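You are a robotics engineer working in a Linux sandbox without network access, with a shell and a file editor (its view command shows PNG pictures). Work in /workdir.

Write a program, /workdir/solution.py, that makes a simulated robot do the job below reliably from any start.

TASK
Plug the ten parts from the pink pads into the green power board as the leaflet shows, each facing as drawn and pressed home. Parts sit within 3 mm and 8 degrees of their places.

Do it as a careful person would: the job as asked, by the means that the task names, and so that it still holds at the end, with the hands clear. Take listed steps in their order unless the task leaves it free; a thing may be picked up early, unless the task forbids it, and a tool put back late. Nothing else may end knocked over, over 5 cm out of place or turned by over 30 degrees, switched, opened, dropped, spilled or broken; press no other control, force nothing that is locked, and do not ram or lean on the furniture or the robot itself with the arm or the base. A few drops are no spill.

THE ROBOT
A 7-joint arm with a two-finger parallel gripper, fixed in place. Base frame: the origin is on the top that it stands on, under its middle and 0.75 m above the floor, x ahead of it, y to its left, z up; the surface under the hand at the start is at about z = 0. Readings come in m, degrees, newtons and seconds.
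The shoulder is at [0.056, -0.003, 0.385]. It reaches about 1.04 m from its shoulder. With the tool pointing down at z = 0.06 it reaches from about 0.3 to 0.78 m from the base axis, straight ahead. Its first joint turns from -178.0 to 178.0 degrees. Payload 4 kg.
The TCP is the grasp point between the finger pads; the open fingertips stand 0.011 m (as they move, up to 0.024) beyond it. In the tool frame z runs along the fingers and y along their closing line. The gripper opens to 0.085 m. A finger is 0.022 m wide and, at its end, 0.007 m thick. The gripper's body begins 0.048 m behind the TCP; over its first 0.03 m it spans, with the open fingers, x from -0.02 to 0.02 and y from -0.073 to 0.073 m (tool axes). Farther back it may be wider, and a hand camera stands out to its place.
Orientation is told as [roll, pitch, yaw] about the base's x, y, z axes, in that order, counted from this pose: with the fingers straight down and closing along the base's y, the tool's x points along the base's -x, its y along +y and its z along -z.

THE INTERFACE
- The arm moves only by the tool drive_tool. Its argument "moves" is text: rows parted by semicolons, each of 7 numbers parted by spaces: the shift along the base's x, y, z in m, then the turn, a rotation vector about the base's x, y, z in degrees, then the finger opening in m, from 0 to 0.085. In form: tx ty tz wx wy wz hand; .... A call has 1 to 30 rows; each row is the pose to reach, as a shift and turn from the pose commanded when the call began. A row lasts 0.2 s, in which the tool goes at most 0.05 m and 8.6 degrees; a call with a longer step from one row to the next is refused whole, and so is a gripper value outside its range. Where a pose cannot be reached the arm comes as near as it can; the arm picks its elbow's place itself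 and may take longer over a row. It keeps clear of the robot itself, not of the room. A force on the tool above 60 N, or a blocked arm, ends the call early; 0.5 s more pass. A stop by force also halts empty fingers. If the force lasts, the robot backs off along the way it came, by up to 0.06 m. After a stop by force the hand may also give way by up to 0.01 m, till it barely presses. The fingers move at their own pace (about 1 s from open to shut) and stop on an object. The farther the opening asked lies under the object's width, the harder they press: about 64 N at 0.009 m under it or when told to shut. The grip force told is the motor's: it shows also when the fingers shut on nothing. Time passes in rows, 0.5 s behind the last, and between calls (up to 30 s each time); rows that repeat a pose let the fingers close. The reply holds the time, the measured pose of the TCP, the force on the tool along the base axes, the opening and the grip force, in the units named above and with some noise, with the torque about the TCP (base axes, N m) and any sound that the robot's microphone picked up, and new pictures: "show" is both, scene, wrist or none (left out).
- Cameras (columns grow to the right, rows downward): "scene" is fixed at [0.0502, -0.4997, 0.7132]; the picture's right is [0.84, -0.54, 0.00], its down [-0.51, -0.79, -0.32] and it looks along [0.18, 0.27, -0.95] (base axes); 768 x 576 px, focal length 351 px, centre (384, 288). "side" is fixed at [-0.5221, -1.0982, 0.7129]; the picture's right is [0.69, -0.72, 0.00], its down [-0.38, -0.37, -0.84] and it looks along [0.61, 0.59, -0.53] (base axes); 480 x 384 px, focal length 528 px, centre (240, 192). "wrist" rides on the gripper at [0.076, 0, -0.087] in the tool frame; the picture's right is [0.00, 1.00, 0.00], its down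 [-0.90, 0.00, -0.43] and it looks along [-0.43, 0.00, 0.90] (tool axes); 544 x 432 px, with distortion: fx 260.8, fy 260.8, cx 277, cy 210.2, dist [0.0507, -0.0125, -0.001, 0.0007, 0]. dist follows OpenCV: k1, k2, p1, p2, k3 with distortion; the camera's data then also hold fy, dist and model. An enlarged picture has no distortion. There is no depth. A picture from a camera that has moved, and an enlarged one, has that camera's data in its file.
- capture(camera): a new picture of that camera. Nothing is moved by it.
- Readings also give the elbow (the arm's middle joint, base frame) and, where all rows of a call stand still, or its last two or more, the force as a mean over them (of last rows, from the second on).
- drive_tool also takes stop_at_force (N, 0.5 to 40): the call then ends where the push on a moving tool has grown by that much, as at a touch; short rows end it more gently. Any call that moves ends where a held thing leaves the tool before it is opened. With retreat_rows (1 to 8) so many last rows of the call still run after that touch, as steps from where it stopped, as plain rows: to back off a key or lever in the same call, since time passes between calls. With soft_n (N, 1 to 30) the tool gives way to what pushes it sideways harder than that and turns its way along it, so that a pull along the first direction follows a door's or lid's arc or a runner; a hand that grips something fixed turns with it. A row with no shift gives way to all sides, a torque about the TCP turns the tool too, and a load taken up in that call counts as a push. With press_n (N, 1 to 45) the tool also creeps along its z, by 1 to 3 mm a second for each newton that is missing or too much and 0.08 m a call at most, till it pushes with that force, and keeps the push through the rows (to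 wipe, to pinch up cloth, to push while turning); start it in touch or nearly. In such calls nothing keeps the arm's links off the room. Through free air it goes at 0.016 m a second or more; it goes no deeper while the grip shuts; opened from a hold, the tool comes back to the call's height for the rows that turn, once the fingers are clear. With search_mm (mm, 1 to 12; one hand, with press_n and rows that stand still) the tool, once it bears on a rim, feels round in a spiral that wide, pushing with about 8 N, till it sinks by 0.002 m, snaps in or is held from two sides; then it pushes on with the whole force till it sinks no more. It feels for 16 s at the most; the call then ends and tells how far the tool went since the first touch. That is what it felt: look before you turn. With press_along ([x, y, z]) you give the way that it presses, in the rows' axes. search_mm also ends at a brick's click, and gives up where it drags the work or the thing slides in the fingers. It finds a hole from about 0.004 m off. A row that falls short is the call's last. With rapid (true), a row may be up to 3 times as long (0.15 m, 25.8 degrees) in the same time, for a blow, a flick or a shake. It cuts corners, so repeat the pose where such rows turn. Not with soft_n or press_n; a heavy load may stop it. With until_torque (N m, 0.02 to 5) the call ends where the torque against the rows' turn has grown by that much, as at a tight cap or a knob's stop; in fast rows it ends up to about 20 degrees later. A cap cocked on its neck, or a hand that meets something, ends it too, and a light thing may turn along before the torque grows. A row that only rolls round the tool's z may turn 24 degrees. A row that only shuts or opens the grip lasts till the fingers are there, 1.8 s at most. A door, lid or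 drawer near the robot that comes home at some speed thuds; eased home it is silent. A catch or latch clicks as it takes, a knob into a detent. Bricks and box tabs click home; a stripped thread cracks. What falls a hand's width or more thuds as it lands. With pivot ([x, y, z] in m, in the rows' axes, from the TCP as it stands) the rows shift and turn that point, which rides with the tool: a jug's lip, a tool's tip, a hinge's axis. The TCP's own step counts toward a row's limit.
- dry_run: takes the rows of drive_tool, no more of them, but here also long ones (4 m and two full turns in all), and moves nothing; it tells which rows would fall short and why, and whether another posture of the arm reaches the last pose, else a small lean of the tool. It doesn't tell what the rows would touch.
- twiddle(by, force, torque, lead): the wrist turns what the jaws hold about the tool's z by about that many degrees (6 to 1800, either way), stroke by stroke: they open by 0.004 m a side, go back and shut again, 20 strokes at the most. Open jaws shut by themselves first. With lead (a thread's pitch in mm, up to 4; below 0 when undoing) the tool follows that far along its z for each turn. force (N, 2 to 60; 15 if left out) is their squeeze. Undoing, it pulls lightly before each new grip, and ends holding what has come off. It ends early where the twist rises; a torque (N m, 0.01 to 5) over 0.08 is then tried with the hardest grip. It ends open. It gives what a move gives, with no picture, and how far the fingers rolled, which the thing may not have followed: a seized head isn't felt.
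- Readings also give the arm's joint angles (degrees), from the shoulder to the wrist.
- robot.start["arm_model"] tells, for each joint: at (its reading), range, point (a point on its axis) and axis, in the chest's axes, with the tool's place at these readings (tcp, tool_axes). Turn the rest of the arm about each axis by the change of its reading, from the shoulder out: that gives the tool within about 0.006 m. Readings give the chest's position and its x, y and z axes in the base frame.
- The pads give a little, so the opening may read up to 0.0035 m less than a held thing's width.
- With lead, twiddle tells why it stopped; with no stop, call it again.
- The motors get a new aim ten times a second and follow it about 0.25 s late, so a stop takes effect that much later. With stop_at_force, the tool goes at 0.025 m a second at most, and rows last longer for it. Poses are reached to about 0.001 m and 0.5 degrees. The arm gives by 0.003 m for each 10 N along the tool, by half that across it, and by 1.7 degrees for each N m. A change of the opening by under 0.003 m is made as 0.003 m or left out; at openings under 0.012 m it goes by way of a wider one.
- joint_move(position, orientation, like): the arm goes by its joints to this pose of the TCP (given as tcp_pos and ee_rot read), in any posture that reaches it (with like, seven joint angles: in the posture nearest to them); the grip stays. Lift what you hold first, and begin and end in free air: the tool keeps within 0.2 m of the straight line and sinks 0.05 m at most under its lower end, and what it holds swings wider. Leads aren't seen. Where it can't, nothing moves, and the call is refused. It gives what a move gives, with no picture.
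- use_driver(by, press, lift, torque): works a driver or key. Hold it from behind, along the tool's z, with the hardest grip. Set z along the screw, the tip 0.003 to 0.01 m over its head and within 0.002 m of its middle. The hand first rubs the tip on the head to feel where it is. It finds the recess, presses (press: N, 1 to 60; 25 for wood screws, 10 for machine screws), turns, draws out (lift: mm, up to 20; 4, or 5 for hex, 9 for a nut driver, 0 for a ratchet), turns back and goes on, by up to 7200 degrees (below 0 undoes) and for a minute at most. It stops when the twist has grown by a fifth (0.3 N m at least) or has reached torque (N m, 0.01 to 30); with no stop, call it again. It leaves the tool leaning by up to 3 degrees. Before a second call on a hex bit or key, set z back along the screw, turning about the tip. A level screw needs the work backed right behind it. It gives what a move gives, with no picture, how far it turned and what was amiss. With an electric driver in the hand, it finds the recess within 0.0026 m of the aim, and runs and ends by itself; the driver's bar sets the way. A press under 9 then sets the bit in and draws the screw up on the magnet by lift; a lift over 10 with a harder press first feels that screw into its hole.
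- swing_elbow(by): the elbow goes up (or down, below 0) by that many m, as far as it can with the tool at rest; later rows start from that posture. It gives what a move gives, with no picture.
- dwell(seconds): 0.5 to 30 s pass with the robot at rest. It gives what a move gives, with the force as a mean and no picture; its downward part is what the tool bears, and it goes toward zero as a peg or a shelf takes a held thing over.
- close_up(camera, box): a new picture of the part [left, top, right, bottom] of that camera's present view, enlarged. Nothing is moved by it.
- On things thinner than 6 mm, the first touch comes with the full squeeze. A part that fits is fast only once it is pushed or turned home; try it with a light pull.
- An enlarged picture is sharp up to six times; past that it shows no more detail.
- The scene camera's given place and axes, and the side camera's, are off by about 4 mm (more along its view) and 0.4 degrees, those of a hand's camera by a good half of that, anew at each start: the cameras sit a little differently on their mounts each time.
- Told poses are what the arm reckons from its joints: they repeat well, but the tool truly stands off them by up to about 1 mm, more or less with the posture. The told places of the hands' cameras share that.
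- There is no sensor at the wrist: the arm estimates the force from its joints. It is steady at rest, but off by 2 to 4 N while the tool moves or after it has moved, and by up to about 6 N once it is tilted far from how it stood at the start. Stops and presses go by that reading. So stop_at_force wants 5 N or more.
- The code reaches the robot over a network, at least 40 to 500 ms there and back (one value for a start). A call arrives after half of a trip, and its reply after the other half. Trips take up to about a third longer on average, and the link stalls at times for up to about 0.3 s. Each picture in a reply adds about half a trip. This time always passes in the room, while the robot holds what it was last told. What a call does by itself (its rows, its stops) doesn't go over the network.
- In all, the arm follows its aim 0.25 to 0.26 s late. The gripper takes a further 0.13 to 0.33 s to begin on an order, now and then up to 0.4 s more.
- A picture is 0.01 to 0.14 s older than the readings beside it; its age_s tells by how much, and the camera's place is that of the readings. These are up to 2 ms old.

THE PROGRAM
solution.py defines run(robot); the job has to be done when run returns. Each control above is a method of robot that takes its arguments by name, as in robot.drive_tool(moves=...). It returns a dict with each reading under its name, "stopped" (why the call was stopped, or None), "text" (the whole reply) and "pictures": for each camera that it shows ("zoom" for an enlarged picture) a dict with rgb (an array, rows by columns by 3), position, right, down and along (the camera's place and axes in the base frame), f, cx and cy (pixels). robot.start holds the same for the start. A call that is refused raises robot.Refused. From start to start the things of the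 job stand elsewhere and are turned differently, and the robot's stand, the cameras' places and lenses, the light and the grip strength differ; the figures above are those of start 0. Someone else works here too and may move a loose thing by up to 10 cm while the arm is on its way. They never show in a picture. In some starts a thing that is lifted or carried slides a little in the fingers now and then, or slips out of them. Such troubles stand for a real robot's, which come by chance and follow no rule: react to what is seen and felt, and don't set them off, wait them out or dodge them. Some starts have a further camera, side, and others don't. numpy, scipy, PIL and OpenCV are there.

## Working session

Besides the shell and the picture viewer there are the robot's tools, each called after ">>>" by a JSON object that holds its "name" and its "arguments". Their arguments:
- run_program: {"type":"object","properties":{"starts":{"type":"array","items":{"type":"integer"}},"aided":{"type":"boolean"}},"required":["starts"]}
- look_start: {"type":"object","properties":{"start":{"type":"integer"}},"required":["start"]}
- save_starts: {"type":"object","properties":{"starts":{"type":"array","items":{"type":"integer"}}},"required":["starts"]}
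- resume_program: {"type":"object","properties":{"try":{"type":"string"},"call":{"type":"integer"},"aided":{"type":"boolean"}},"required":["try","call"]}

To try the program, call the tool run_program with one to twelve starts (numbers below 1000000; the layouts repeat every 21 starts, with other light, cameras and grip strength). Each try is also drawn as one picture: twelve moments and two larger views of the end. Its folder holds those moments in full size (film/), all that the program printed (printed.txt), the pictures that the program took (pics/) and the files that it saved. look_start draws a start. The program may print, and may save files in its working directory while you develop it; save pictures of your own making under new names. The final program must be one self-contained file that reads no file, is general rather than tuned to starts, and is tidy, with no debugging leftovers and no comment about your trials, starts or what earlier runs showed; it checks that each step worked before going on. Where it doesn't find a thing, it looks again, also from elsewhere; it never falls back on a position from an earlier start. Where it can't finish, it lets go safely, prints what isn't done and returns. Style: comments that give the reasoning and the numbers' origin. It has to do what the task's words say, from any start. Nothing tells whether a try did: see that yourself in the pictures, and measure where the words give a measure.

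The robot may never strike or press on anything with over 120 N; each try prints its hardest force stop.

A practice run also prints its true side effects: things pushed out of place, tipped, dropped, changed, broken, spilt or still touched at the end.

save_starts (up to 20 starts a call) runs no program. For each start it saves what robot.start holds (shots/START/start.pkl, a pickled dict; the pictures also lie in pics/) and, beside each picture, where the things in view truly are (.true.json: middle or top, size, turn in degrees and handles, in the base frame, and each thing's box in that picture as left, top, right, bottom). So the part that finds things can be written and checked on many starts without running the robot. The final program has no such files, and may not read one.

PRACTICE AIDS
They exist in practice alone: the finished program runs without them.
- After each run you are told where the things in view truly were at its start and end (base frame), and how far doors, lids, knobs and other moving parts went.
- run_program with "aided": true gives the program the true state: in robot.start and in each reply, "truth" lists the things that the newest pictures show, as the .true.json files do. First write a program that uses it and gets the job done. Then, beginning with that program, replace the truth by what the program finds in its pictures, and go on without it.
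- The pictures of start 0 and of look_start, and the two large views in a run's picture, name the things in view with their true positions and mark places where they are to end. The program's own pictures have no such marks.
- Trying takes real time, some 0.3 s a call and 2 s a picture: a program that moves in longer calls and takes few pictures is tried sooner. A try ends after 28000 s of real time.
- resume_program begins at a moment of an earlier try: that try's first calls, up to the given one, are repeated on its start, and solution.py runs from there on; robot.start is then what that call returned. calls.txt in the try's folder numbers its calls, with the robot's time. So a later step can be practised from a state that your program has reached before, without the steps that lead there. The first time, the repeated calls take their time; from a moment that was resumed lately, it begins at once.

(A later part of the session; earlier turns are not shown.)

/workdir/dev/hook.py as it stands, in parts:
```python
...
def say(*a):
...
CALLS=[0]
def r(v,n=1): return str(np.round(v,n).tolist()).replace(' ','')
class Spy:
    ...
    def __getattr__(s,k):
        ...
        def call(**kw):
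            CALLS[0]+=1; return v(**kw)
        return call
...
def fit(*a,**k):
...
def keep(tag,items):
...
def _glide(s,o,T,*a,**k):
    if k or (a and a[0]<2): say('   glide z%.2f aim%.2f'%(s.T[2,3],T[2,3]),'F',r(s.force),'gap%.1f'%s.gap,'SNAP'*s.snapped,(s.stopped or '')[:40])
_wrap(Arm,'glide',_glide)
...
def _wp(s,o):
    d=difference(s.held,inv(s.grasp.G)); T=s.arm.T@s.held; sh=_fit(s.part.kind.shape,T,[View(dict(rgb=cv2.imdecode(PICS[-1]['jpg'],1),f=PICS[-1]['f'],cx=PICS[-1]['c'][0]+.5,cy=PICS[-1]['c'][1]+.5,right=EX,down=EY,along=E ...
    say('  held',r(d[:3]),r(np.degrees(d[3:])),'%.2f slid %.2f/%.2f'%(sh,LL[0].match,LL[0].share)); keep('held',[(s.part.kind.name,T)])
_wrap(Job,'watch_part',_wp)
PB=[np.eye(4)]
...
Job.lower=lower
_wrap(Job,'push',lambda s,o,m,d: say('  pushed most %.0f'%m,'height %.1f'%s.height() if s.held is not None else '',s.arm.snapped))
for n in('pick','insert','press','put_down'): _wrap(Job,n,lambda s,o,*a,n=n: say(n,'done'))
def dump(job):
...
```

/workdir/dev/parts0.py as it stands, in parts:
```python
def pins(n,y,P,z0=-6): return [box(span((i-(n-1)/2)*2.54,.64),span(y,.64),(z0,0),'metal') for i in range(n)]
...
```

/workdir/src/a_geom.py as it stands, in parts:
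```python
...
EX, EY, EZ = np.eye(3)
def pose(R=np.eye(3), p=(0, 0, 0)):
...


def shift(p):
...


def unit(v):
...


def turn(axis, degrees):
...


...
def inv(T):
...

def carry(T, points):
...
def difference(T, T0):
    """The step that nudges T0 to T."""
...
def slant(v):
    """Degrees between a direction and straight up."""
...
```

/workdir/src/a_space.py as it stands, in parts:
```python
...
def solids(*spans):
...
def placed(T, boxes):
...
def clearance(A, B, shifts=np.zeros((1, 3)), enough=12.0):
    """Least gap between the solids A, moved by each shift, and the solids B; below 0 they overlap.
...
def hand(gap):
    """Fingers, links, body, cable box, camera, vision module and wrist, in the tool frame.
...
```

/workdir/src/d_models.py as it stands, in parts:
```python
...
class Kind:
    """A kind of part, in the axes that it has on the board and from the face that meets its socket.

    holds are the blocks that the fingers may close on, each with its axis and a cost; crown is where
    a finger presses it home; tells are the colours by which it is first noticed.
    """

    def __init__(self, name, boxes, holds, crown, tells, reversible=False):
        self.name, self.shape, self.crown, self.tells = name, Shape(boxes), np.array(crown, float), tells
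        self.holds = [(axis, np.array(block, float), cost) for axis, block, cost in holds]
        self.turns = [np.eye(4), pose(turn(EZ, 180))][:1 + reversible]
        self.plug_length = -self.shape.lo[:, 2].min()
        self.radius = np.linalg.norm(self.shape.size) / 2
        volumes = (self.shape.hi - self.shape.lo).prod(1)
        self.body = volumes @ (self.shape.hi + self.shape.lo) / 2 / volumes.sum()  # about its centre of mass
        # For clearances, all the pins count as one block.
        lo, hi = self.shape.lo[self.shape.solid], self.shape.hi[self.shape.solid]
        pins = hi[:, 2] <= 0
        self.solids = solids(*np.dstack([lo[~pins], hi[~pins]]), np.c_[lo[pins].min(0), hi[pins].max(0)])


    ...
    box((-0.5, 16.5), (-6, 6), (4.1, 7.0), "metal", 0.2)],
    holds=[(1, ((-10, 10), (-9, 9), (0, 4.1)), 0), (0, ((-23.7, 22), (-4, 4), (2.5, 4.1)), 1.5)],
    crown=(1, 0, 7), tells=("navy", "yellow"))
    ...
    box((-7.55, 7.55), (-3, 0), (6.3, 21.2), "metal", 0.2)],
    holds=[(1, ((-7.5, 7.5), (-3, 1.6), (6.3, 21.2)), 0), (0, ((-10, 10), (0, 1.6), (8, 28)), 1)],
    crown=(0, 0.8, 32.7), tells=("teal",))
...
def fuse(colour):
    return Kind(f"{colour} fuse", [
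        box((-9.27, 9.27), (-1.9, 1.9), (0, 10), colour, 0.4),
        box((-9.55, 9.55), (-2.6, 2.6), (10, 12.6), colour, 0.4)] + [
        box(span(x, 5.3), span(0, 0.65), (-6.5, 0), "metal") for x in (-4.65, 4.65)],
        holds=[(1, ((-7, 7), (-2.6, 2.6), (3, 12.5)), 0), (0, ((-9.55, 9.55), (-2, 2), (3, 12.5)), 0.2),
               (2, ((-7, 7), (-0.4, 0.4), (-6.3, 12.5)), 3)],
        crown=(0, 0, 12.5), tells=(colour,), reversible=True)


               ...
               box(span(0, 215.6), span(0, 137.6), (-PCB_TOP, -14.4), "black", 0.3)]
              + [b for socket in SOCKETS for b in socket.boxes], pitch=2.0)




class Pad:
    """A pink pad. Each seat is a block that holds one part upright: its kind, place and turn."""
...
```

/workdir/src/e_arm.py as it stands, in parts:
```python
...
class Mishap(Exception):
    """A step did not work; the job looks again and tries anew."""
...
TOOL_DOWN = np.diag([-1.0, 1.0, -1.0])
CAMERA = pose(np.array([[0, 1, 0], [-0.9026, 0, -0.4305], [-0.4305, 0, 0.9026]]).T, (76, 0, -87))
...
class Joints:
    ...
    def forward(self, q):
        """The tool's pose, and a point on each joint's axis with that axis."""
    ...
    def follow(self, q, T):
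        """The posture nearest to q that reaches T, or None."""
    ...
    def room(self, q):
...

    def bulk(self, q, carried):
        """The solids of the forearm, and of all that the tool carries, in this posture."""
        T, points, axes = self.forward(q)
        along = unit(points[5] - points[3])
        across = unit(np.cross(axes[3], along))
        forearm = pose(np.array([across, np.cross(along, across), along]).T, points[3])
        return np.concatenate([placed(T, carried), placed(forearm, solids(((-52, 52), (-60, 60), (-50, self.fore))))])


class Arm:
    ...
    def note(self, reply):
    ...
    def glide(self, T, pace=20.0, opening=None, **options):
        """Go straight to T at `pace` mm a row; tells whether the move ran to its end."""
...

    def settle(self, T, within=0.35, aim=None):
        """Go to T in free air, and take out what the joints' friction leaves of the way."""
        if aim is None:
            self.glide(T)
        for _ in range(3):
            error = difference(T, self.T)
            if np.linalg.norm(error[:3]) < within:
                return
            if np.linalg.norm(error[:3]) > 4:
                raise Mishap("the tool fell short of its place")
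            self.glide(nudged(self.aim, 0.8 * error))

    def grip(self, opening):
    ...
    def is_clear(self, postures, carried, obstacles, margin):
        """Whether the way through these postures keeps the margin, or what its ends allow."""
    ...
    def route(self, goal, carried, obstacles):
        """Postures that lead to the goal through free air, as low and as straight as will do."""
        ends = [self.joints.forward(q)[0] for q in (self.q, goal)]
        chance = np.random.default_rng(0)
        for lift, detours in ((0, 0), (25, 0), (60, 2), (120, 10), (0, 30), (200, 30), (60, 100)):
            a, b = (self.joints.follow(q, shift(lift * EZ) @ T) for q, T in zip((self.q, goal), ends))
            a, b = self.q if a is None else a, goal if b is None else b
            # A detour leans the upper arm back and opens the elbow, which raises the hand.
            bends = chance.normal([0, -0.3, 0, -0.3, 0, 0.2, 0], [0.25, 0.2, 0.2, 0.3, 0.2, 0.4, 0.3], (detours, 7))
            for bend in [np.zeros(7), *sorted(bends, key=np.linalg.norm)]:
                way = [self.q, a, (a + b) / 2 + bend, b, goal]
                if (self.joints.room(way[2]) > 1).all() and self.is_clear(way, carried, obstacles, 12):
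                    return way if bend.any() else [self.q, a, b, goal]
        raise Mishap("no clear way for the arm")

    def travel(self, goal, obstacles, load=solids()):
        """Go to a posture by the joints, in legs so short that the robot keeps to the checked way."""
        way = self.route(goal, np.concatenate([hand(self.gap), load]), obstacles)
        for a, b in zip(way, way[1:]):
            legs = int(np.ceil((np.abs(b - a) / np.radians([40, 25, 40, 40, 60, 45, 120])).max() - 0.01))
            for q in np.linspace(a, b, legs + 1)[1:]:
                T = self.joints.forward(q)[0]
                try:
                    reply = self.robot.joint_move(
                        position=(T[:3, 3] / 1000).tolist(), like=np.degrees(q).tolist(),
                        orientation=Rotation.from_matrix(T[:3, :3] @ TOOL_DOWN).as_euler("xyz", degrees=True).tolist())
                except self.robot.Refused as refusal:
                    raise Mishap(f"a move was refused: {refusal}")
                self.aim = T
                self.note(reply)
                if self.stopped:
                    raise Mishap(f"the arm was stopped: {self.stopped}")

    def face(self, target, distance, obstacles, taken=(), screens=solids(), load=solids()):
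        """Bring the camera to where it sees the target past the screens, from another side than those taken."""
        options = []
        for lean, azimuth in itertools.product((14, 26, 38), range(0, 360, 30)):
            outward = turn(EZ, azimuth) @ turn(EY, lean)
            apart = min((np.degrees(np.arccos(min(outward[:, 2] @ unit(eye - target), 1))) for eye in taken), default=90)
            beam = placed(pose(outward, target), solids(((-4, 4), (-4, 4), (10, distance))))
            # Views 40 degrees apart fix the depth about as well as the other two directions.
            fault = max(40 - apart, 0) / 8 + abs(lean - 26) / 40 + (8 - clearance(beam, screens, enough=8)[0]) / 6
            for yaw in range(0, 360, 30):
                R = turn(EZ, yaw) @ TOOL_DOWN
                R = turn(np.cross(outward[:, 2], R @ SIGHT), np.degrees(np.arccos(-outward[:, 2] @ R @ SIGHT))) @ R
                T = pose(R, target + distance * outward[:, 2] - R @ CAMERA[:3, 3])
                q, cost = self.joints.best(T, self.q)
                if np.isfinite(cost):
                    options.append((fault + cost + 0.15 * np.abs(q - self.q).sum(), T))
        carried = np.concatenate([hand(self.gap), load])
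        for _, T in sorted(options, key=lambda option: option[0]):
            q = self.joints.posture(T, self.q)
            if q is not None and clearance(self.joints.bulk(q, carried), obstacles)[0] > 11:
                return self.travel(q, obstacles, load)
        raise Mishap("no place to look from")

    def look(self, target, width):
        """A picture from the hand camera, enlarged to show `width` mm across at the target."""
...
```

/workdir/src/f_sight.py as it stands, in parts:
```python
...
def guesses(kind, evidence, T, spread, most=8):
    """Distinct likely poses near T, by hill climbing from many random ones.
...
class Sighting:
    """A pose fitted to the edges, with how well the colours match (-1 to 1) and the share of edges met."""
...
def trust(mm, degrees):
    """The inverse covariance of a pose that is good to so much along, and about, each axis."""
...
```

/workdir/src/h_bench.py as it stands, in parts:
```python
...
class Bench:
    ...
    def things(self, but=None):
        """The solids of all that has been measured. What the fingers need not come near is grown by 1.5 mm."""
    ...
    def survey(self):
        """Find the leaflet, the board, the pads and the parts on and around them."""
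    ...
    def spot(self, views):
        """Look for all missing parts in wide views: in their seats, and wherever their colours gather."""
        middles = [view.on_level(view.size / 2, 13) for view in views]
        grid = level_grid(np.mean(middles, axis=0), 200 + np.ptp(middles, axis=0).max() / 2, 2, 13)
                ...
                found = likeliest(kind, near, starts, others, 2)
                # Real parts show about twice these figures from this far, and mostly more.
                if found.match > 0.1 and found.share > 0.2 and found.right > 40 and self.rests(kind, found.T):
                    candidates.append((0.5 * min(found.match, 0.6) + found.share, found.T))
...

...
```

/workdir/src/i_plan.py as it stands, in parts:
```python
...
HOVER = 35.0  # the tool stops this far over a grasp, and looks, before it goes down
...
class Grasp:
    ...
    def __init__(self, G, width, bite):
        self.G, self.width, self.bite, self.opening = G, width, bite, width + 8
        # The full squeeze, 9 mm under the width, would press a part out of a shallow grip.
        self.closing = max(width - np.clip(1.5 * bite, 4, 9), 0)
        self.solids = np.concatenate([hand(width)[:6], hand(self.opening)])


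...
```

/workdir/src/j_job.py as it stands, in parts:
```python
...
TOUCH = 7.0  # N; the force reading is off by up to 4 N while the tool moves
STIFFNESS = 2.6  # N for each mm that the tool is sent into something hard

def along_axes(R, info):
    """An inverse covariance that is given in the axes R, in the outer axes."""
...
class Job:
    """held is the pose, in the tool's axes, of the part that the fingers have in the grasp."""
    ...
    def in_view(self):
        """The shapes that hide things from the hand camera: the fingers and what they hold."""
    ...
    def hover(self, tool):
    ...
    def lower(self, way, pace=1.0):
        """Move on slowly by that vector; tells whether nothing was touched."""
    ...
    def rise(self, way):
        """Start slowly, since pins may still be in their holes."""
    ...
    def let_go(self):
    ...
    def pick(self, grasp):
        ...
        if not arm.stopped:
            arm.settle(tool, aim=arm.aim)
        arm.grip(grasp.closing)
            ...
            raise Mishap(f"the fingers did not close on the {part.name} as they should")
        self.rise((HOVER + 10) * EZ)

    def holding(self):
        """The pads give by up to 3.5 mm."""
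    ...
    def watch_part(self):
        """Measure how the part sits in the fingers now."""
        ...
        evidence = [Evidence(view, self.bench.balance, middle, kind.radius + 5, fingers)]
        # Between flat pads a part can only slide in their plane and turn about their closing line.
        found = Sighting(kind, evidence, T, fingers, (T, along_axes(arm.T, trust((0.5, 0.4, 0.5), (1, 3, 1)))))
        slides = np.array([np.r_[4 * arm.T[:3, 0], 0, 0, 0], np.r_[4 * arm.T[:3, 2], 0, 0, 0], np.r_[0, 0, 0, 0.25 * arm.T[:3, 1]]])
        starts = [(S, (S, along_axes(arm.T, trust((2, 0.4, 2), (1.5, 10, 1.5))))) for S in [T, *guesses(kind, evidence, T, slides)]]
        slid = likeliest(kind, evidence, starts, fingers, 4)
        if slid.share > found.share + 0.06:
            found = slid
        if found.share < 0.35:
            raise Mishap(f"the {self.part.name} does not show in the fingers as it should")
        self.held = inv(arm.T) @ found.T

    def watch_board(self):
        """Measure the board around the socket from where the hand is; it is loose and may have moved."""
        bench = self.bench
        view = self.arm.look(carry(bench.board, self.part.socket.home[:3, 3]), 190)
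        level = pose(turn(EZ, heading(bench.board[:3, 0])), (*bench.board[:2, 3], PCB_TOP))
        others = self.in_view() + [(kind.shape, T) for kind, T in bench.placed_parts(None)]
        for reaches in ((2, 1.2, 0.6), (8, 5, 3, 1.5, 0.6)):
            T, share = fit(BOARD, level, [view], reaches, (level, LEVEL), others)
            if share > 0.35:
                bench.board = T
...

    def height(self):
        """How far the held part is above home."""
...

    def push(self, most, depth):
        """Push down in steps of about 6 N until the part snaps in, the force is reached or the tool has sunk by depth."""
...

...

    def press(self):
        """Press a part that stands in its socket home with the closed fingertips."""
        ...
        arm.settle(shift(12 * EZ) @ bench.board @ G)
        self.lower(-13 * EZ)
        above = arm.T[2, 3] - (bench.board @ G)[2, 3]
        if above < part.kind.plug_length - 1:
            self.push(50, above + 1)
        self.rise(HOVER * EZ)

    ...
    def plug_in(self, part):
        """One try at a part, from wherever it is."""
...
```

View /workdir/pics/m1.png

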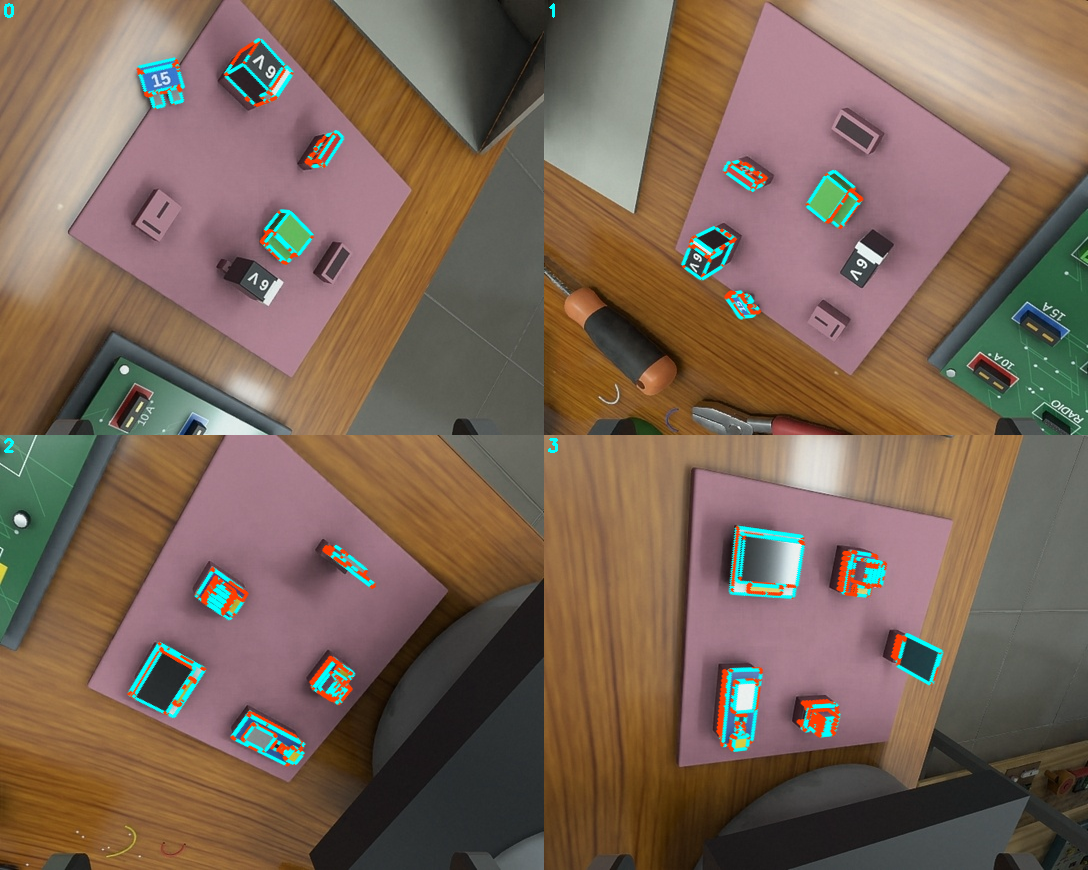

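```bash
cd /workdir && python - <<'E'
s=open('src/h_bench.py').read()
s=s.replace("""                # Real parts show about twice these figures from this far, and mostly more.
                if found.match > 0.1 and found.share > 0.2 and""","""                # This is a lenient test; the close look that follows is the strict one.
                if found.share > 0.2 and""")
open('src/h_bench.py','w').write(s)

s=open('src/d_models.py').read()
s=s.replace("holds=[(1, ((-10, 10), (-9, 9), (0, 4.1)), 0), (0, ((-23.7, 22), (-4, 4), (2.5, 4.1)), 1.5)]","holds=[(0, ((-23.7, 22), (-4, 4), (2.5, 4.1)), 0), (1, ((-10, 10), (-9, 9), (0, 4.1)), 3)]")
s=s.replace("holds=[(1, ((-7.5, 7.5), (-3, 1.6), (6.3, 21.2)), 0), (0, ((-10, 10), (0, 1.6), (8, 28)), 1)]","holds=[(0, ((-10, 10), (0, 1.6), (8, 28)), 0), (1, ((-7.5, 7.5), (-3, 1.6), (6.3, 21.2)), 2)]")
s=s.replace("holds=[(1, ((-7, 7), (-2.6, 2.6), (3, 12.5)), 0), (0, ((-9.55, 9.55), (-2, 2), (3, 12.5)), 0.2),","holds=[(0, ((-9.55, 9.55), (-2, 2), (3, 12.5)), 0), (1, ((-7, 7), (-2.6, 2.6), (3, 12.5)), 3),")
s=s.replace("""    holds are the blocks that the fingers may close on, each with its axis and a cost; crown is where
    a finger presses it home; tells are the colours by which it is first noticed.""","""    holds are the blocks that the fingers may close on, each with its axis and a cost. Gripping along
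    the length is best: the part cannot tip on its pins, and the camera sees its broad side. crown
    is where a finger presses it home; tells are the colours by which it is first noticed.""")
s=s.replace("pitch=2.0)\n\n\n\n\nclass Pad","pitch=2.0)\n\n\nclass Pad")
open('src/d_models.py','w').write(s)

s=open('src/e_arm.py').read()
s=s.replace('''    def bulk(self, q, carried):''','''    def between(self, a, b):
        """Postures from a to b, bent so that the tool keeps near the straight line and leans little."""
        A, B = self.forward(a)[0], self.forward(b)[0]
        way = []
        for share in np.linspace(0, 1, self.legs(a, b) + 1)[1:-1]:
            q = even = a + share * (b - a)
            wanted = A + share * (B - A)
            for _ in range(6):
                T, points, axes = self.forward(q)
                # A radian of lean counts as 150 mm of distance, a radian of any joint as 60.
                J = np.c_[np.cross(axes, T[:3, 3] - points), 150 * np.cross(axes, T[:3, 2]), 60 * np.eye(7)].T
                error = np.r_[wanted[:3, 3] - T[:3, 3], 150 * (unit(wanted[:3, 2]) - T[:3, 2]), 60 * (even - q)]
                q = np.clip(q + np.linalg.lstsq(J, error)[0], *(self.limits + np.radians(np.outer(self.SPARE, (0.5, -0.5)))).T)
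            way.append(q)
        return [a, *way, b]

    @staticmethod
    def legs(a, b):
        """Into how many joint moves to part a way so that the tool bows out by 30 mm at the most."""
        return int(np.ceil((np.abs(b - a) / np.radians([35, 25, 40, 35, 45, 40, 120])).max() - 0.01))

    def bulk(self, q, carried):''')
old=s[s.index("        chance = np.random.default_rng(0)\n        for lift, detours"):s.index("    def face(self")]
new='''        chance = np.random.default_rng(0)
        for lift, detours in ((0, 0), (25, 0), (60, 0), (120, 10), (0, 30), (200, 30), (60, 100)):
            a, b = (self.joints.follow(q, shift(lift * EZ) @ T) for q, T in zip((self.q, goal), ends))
            a, b = self.q if a is None else a, goal if b is None else b
            # A detour leans the upper arm back and opens the elbow, which raises the hand.
            bends = chance.normal([0, -0.3, 0, -0.3, 0, 0.2, 0], [0.25, 0.2, 0.2, 0.3, 0.2, 0.4, 0.3], (detours, 7))
            for middle in [self.joints.between(a, b), *([a, (a + b) / 2 + bend, b] for bend in sorted(bends, key=np.linalg.norm))]:
                way = [self.q, *middle, goal]
                if (self.joints.room(np.array(way[2:-2] or way)) > 0).all() and self.is_clear(way, carried, obstacles, 12):
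                    return way
        raise Mishap("no clear way for the arm")

    def travel(self, goal, obstacles, load=solids()):
        """Go to a posture by the joints, in legs so short that the robot keeps to the checked way."""
        way = self.route(goal, np.concatenate([hand(self.gap), load]), obstacles)
        for a, b in zip(way, way[1:]):
            for q in np.linspace(a, b, self.joints.legs(a, b) + 1)[1:]:
                T = self.joints.forward(q)[0]
                try:
                    reply = self.robot.joint_move(
                        position=(T[:3, 3] / 1000).tolist(), like=np.degrees(q).tolist(),
                        orientation=Rotation.from_matrix(T[:3, :3] @ TOOL_DOWN).as_euler("xyz", degrees=True).tolist())
                except self.robot.Refused:
                    self.glide(T)  # over one leg the straight way is much the same
                else:
                    self.aim = T
                    self.note(reply)
                if self.stopped or np.linalg.norm(self.T[:3, 3] - T[:3, 3]) > 10:
                    raise Mishap(f"the arm did not get through: {self.stopped}")

'''
s=s.replace(old,new)
s=s.replace('''    def settle(self, T, within=0.35, aim=None):
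        """Go to T in free air, and take out what the joints' friction leaves of the way."""
        if aim is None:
            self.glide(T)
''','''    def settle(self, T, within=0.35):
        """Go to T in free air, and take out what the joints' friction leaves of the way."""
        if np.linalg.norm(T[:3, 3] - self.T[:3, 3]) > 1.5:
            self.glide(T)
''')
open('src/e_arm.py','w').write(s)

s=open('src/j_job.py').read()
s=s.replace("arm.settle(tool, aim=arm.aim)","arm.settle(tool)")
s=s.replace('''        self.rise((HOVER + 10) * EZ)

''','''        self.draw_out()

    def draw_out(self):
        """Lift the part. Pins that lean in a seat jam there and take the light pad along."""
        arm, bench, T = self.arm, self.bench, self.arm.T @ self.held
        under = [index for index, (pad, where) in enumerate(bench.pads) for _, seat in pad.seats
                 if np.linalg.norm((where @ seat - T)[:3, 3]) < 8 and slant(T[:3, 2]) < 12]
        if not under:
            return self.rise((HOVER + 10) * EZ)
        (pad, where), pins = bench.pads[under[0]], carry(T, -3 * EZ)
        upright = turn(np.cross(T[:3, 2], EZ), slant(T[:3, 2]))
        start, aside = arm.T, np.cross(where[:3, 3] - pins, EZ)
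        for lean in (0, 2, -2, 4, -4):
            arm.glide(shift(pins) @ pose(turn(aside, lean) @ upright) @ shift(-pins) @ start, 2)
            arm.glide(shift(15 * EZ) @ arm.aim, 1.5)
            view = arm.look(pins, 220)
            now, _ = max((fit(pad.shape, S, [view], (4, 2, 1), (S, trust(3, 3)), self.in_view())
                          for S in (where, shift(12 * EZ) @ where)), key=lambda found: found[1])
            if carry(now @ inv(where), pins)[2] - pins[2] < 5:
                return self.rise((HOVER - 5) * EZ)
        arm.glide(start, 2)
        self.let_go()
        raise Mishap(f"the {self.part.name} sticks in its seat")

''')
old=s[s.index("        # Between flat pads a part"):s.index("    def watch_board")]
new='''        # Between flat pads a part can only slide in their plane and turn about their closing line.
        def tried(S, mm, degrees):
            return Sighting(kind, evidence, S, fingers, (S, along_axes(arm.T, trust((mm, 0.3, mm), (1, degrees, 1)))))

        def merit(found):
            step = difference(found.T @ shift(kind.body), T @ shift(kind.body))
            return found.share + 0.3 * found.match - 0.01 * np.linalg.norm(step[:3]) - 0.3 * np.linalg.norm(step[3:])

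        x, y, z = arm.T[:3, :3].T
        slides = np.array([np.r_[3 * x, 0, 0, 0], np.r_[3 * z, 0, 0, 0], np.r_[0, 0, 0, 0.1 * y]])
        starts = [shift(out * z + aside * x) @ T for out in (-2, 2, 4, 6) for aside in (-2, 0, 2)]
        slid = max((tried(S, 2, 6) for S in starts + guesses(kind, evidence, T, slides, 4)), key=merit)
        found = tried(T, 0.4, 2)
        if merit(slid) > merit(found) + 0.03:
            found = slid
        if found.share < 0.35:
            raise Mishap(f"the {self.part.name} does not show in the fingers as it should")
        self.held = inv(arm.T) @ found.T

'''
s=s.replace(old,new)
old=s[s.index("    def push(self"):s.index("    def press(self")]
new='''    def push(self, rim, home):
        """Push down in steps of 6 N until the part snaps in; rim and home are the tool's heights there.

        Pins that have found their holes give way from the first newtons on; on the rim they do not.
        """
        arm = self.arm
        arm.snapped = False
        arm.glide(shift((rim - 3 - arm.T[2, 3]) * EZ) @ arm.aim, 1.2)
        while not arm.snapped and not arm.stopped and arm.T[2, 3] > home - 1.5:
            force = STIFFNESS * (arm.T[2, 3] - arm.aim[2, 3])
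            if force > (HARDEST if arm.T[2, 3] < rim - 1 else 0.5 * HARDEST):
                break
            arm.glide(shift(-2.4 * EZ) @ arm.aim, 1.2)
        arm.glide(shift((arm.T[2, 3] - arm.aim[2, 3]) * EZ) @ arm.aim, 3)

    def insert(self, facing):
        """Bring the held part's pins into the socket and push it home."""
        arm, bench, kind = self.arm, self.bench, self.part.kind

        def tool(height=0.0):
            return shift(height * EZ) @ bench.board @ self.part.socket.home @ facing @ inv(self.held)

        self.watch_part()
        self.hover(tool())
        self.watch_board()
        self.watch_part()
        over = kind.plug_length + 2.5
        arm.glide(tool(over + 5), 6)
        # One camera tells least well how far things are, so after a miss try nearer and farther.
        for offset in (0, 0, 1, -1, 2, -2):
            self.watch_board()
            self.watch_part()
            if clearance(placed(tool(), hand(self.grasp.width)), bench.things())[0] < -0.5:
                raise Mishap(f"the {self.part.name} has slid too far in the fingers")
            sight = unit((arm.T[:3, :3] @ (CAMERA[:3, 3] - 24 * EZ)) * [1, 1, 0])
            arm.settle(shift(offset * sight) @ tool(over))
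            self.push(tool(kind.plug_length)[2, 3], tool()[2, 3])
            if arm.snapped or self.height() < 1:
                return self.let_go()
            arm.glide(shift((over + 3 - self.height()) * EZ) @ arm.T, 2)
        raise Mishap(f"the pins of the {self.part.name} do not find the socket")

'''
s=s.replace(old,new)
s=s.replace('''        self.lower(-13 * EZ)
        above = arm.T[2, 3] - (bench.board @ G)[2, 3]
        if above < part.kind.plug_length - 1:
            self.push(50, above + 1)
''','''        self.lower(-12 * EZ)
        self.push(arm.T[2, 3], (bench.board @ G)[2, 3])
''')
s=s.replace("STIFFNESS = 2.6  # N for each mm that the tool is sent into something hard","HARDEST = 48.0  # N; push fits take 45 at the most, and the robot stops by itself at 60\nSTIFFNESS = 2.5  # N for each mm that the tool is sent into something hard")
open('src/j_job.py','w').write(s)

s=open('src/i_plan.py').read()
s=s.replace("""        # The full squeeze, 9 mm under the width, would press a part out of a shallow grip.
        self.closing = max(width - np.clip(1.5 * bite, 4, 9), 0)""","""        self.closing = max(width - 9, 0)  # the full squeeze""")
open('src/i_plan.py','w').write(s)

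s=open('dev/hook.py').read()
s=s.replace("""'%.2f slid %.2f/%.2f'%(sh,LL[0].match,LL[0].share)""","""'%.2f'%sh,'grip %.1f %.0fN'%(s.arm.gap,s.arm.squeeze)""")
s=s.replace("""say('  pushed most %.0f'%m,""","""say('  pushed rim %.1f home %.1f'%(m,d),""")
s=s.replace("""say('   glide z%.2f aim%.2f'%(s.T[2,3],T[2,3]),'F',r(s.force),'gap%.1f'%s.gap,'SNAP'*s.snapped,(s.stopped or '')[:40])""","""say('   glide z%.1f aim%.1f'%(s.T[2,3],T[2,3]),'xy',r(s.T[:2,3]-T[:2,3]),'F',r(s.force,0),'gap%.1f'%s.gap,'SNAP'*s.snapped,(s.stopped or '')[:12])""")
s=s.replace("""            CALLS[0]+=1; return v(**kw)""","""            try: out=v(**kw)
            except s._r.Refused as e:
                say('REFUSED',k,e); raise
            CALLS[0]+=1; return out""")
s=s.replace("keep('held',[(s.part.kind.name,T)])","keep('held',[(s.part.kind.name,T)]); PICS[-1]['G']=s.grasp.G")
s=s.replace("for n in('pick',","for n in('pick','draw_out',")
open('dev/hook.py','w').write(s)
E
cat > dev/r1.py <<'E'
def run(robot):
    job=Job(Spy(robot)); t=time.time()
    try:
        job.bench.survey(); PB[0]=job.bench.board
        for p in job.bench.parts:
            for k in range(2):
              try: job.plug_in(p); break
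              except Mishap as e:
                say('MISHAP',e); print(p.name,e)
                if job.held is not None: job.let_go()
    except Exception: print(traceback.format_exc()[-600:])
    dump(job); print([int(p.home) for p in job.bench.parts],round(time.time()-t))
E
./mk.sh dev/hook.py dev/r1.py
```

```text
(no output)
```

>>> {"name": "run_program", "arguments": {"starts": [2]}}

```text
start 2: the program ran to its end; ended at 356 s after 233 calls; force stops 0; side effects: none; picture: runs/023_start2/film.png
truly, at the start (base frame, m): power board middle [0.042, -0.427, 0.016], turned -92.0 degrees; controller module middle [0.097, -0.186, 0.018], turned -92.0 degrees; display module middle [0.09, -0.26, 0.018], turned -2.0 degrees; driver module middle [0.043, -0.175, 0.022], turned -2.0 degrees; driver module middle [0.034, -0.259, 0.022], turned -92.0 degrees; radio module middle [-0.013, -0.215, 0.03], turned -92.0 degrees; relay middle [0.043, -0.567, 0.013], turned 135.0 degrees; relay middle [0.106, -0.689, 0.025], turned -1.0 degrees; red blade fuse middle [0.052, -0.688, 0.02], turned -91.0 degrees; blue blade fuse middle [0.108, -0.579, 0.008], turned -1.0 degrees; terminal plug middle [0.004, -0.733, 0.009], turned 124.0 degrees; relay pad middle [0.057, -0.646, 0.009], turned -91.0 degrees; pin header offcut middle [0.176, -0.361, 0.001], turned -110.0 degrees; module pad middle [0.044, -0.217, 0.011], turned -92.0 degrees; lamp circuit board middle [0.225, -0.42, 0.011], turned -99.0 degrees; pliers middle [0.208, -0.583, 0.008], turned -73.0 degrees
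truly, at the end (base frame, m): power board middle [0.042, -0.427, 0.016], turned -92.0 degrees; controller module middle [0.075, -0.366, 0.035], turned -92.0 degrees; display module middle [0.017, -0.364, 0.032], turned -93.0 degrees; driver module middle [0.014, -0.418, 0.035], turned -91.0 degrees; driver module middle [0.074, -0.421, 0.035], turned -92.0 degrees; radio module middle [-0.014, -0.215, 0.03], turned -92.0 degrees; relay middle [0.043, -0.567, 0.013], turned 135.0 degrees; relay middle [0.106, -0.689, 0.025], turned -1.0 degrees; red blade fuse middle [0.052, -0.688, 0.02], turned -91.0 degrees; blue blade fuse middle [0.108, -0.579, 0.008], turned -1.0 degrees; terminal plug middle [0.004, -0.733, 0.009], turned 124.0 degrees; module pad middle [0.043, -0.217, 0.011], turned -92.0 degrees; pin header offcut middle [0.176, -0.361, 0.001], turned -110.0 degrees; solder reel middle [0.215, -0.325, 0.011], turned -90.0 degrees; yellow wire offcut middle [0.212, -0.212, 0.001]; lamp circuit board middle [0.225, -0.42, 0.011], turned -99.0 degrees
                                                                                     ~~~~~~~~~~~~~~~~~^^^^^
  File "solution.py", line 1088, in placed_parts
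    return [(part.kind, T) for part, T in poses if T is not None]
                                          ^^^^^
  File "solution.py", line 1087, in <genexpr>
    poses = ((p, self.board @ p.socket.home if p.home else p.T) for p in self.parts if p is not but)
                 ~~~~~~~~~~~^~~~~~~~~~~~~~~
ValueError: matmul: Input operand 0 does not have enough dimensions (has 0, gufunc core with signature (n?,k),(k,m?)->(n?,m?) requires 1)

[0, 1, 1, 1, 0, 0, 0, 0, 0, 0] 384
```

```bash
cd /workdir && wc -l src/*.py dev/*.py && grep -v glide runs/023_start2/log.txt | cut -c1-220 | tail -80
```

```text
    74 src/a_geom.py
    65 src/a_space.py
   229 src/b_shape.py
   160 src/d_models.py
   268 src/e_arm.py
   203 src/f_sight.py
    53 src/g_plane.py
   225 src/h_bench.py
   127 src/i_plan.py
   241 src/j_job.py
    18 dev/a1.py
     9 dev/a2.py
    11 dev/a3.py
    31 dev/base.py
    60 dev/calb.py
    14 dev/calb2.py
    11 dev/calb3.py
    24 dev/calf.py
    24 dev/calp.py
    28 dev/calq.py
    38 dev/cals.py
    25 dev/col1.py
    33 dev/data.py
    16 dev/ex1.py
    34 dev/ex2.py
    42 dev/ex3.py
    14 dev/ex4.py
    12 dev/ex5.py
    12 dev/ex6.py
    18 dev/ex7.py
    14 dev/ex8.py
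    17 dev/exh.py
    73 dev/hook.py
    75 dev/kin.py
    52 dev/lib.py
    10 dev/mont.py
    19 dev/p1.py
    34 dev/parts0.py
    14 dev/q1.py
    11 dev/q2.py
     3 dev/q3.py
    12 dev/r1.py
    12 dev/res.py
    21 dev/s1.py
    11 dev/sv.py
    13 dev/t1.py
    29 dev/t10.py
    20 dev/t11.py
    12 dev/t12.py
    21 dev/t13.py
    13 dev/t14.py
    16 dev/t15.py
    19 dev/t2.py
    20 dev/t3.py
    18 dev/t4.py
    22 dev/t5.py
    17 dev/t6.py
    13 dev/t7.py
    24 dev/t8.py
    13 dev/t9.py
    12 dev/v.py
  2779 total
[22] board [41.8,-427.4,22.0] -92.5
[33] spot missing ['radio (RADIO)']
[39] inspect controller (MCU) True 1.01/0.87 [96.6,-186.6,16.8]
[39] PLAN controller (MCU) at [96.6,-186.6,16.8] tilt0 dir w45.7 bite5.3 ax0 lean 45/45 camup tip [-0.8,0.1,0.5]
[40]    grip 53.7 -> 54.2 0N F [0.9,-2.0,-0.9]
[52]    grip 36.7 -> 45.5 43N F [-1.1,2.2,1.8]
[57] draw_out done
[57] pick done
[58]   held [-0.2,-0.0,0.4] [-1.0,-0.1,-0.7] 0.78 grip 45.5 42N
[60]   board [0.0,0.0,0.5] 0.57
[61]   held [-0.3,0.0,1.1] [-1.1,2.3,-1.0] 0.76 grip 45.5 42N
[63]   board [-0.1,-0.3,0.0] 0.60
[64]   held [-0.5,-0.0,1.0] [-1.1,0.8,-0.9] 0.75 grip 45.5 43N
[74]   pushed rim 54.1 home 48.1 height -0.9 False
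[75]    grip 53.7 -> 54.2 0N F [-0.6,2.4,1.1]
[77] insert done
[78]    grip 0.0 -> 0.0 39N F [-1.7,2.9,-0.2]
[81]   board [0.0,-0.2,-0.5] 0.75
[96]   pushed rim 65.9 home 61.5  False
[98] press done
[104] inspect display (DISPLAY) True 0.88/0.81 [90.3,-260.6,16.9]
[104] PLAN display (DISPLAY) at [90.3,-260.6,16.9] tilt1 dir w34.0 bite6.2 ax0 lean 11/10 camup tip [0.0,0.8,-1.2]
[105]    grip 42.0 -> 42.0 0N F [0.0,0.9,0.6]
[114]    grip 25.0 -> 33.9 38N F [0.0,2.5,0.1]
[119] draw_out done
[119] pick done
[120]   held [0.1,-0.0,0.1] [-0.2,-0.7,-0.7] 0.67 grip 33.9 38N
[123]   board [0.3,0.3,-0.0] 0.67
[124]   held [-0.0,-0.1,0.1] [0.3,-1.0,-0.6] 0.69 grip 33.9 38N
[126]   board [-0.2,0.2,-0.0] 0.66
[127]   held [-0.0,-0.0,0.2] [0.2,-1.1,-0.6] 0.68 grip 33.9 38N
[139]   pushed rim 58.4 home 52.4 height -1.0 True
[140]    grip 42.0 -> 42.7 0N F [-0.1,-0.9,1.8]
[142] insert done
[146] inspect driver (DRIVE A) True 0.68/0.83 [34.5,-258.8,17.2]
[146] PLAN driver (DRIVE A) at [34.5,-258.8,17.2] tilt0 dir w11.4 bite9.4 ax1 lean 5/5 camdn tip [1.7,0.0,5.6]
[147]    grip 19.4 -> 19.6 0N F [2.2,-1.0,0.4]
[156]    grip 2.4 -> 11.2 42N F [0.0,0.9,0.5]
[161] draw_out done
[161] pick done
[162]   held [0.3,-0.3,-0.1] [0.2,0.5,0.1] 0.67 grip 11.2 42N
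[164]   board [0.4,-0.3,0.2] 0.68
[165]   held [0.4,-0.3,-0.1] [0.3,0.5,0.2] 0.66 grip 11.2 42N
[167]   board [-0.0,-0.1,-0.2] 0.64
[168]   held [0.3,-0.3,-0.1] [0.2,0.0,0.2] 0.68 grip 11.2 42N
[176]   pushed rim 66.3 home 60.3 height -0.3 True
[177]    grip 19.4 -> 19.2 0N F [1.2,0.2,0.5]
[179] insert done
[184] inspect driver (DRIVE B) True 0.78/0.81 [43.0,-175.1,17.2]
[184] PLAN driver (DRIVE B) at [43.0,-175.1,17.2] tilt0 dir w11.0 bite6.5 ax0 lean 15/15 camup tip [2.0,-0.0,9.7]
[185]    grip 19.0 -> 19.2 0N F [-1.1,2.7,-0.4]
[196]    grip 2.0 -> 10.9 37N F [0.0,1.1,0.1]
[201] draw_out done
[201] pick done
[202]   held [-0.3,-0.2,0.2] [-0.0,-0.0,0.3] 0.65 grip 10.9 36N
[203] REFUSED joint_move it found no way there; nothing moved
[207]   board [-0.1,0.1,0.1] 0.68
[208]   held [-0.0,-0.3,0.4] [-0.1,-1.1,1.1] 0.61 grip 10.9 37N
[210]   board [0.0,-0.0,-0.3] 0.68
[211]   held [0.2,-0.3,0.4] [0.0,-0.3,1.1] 0.60 grip 10.9 36N
[221]   pushed rim 69.8 home 63.8 height 1.0 True
[222]    grip 19.0 -> 18.9 0N F [-0.2,-0.8,0.1]
[224] insert done
```

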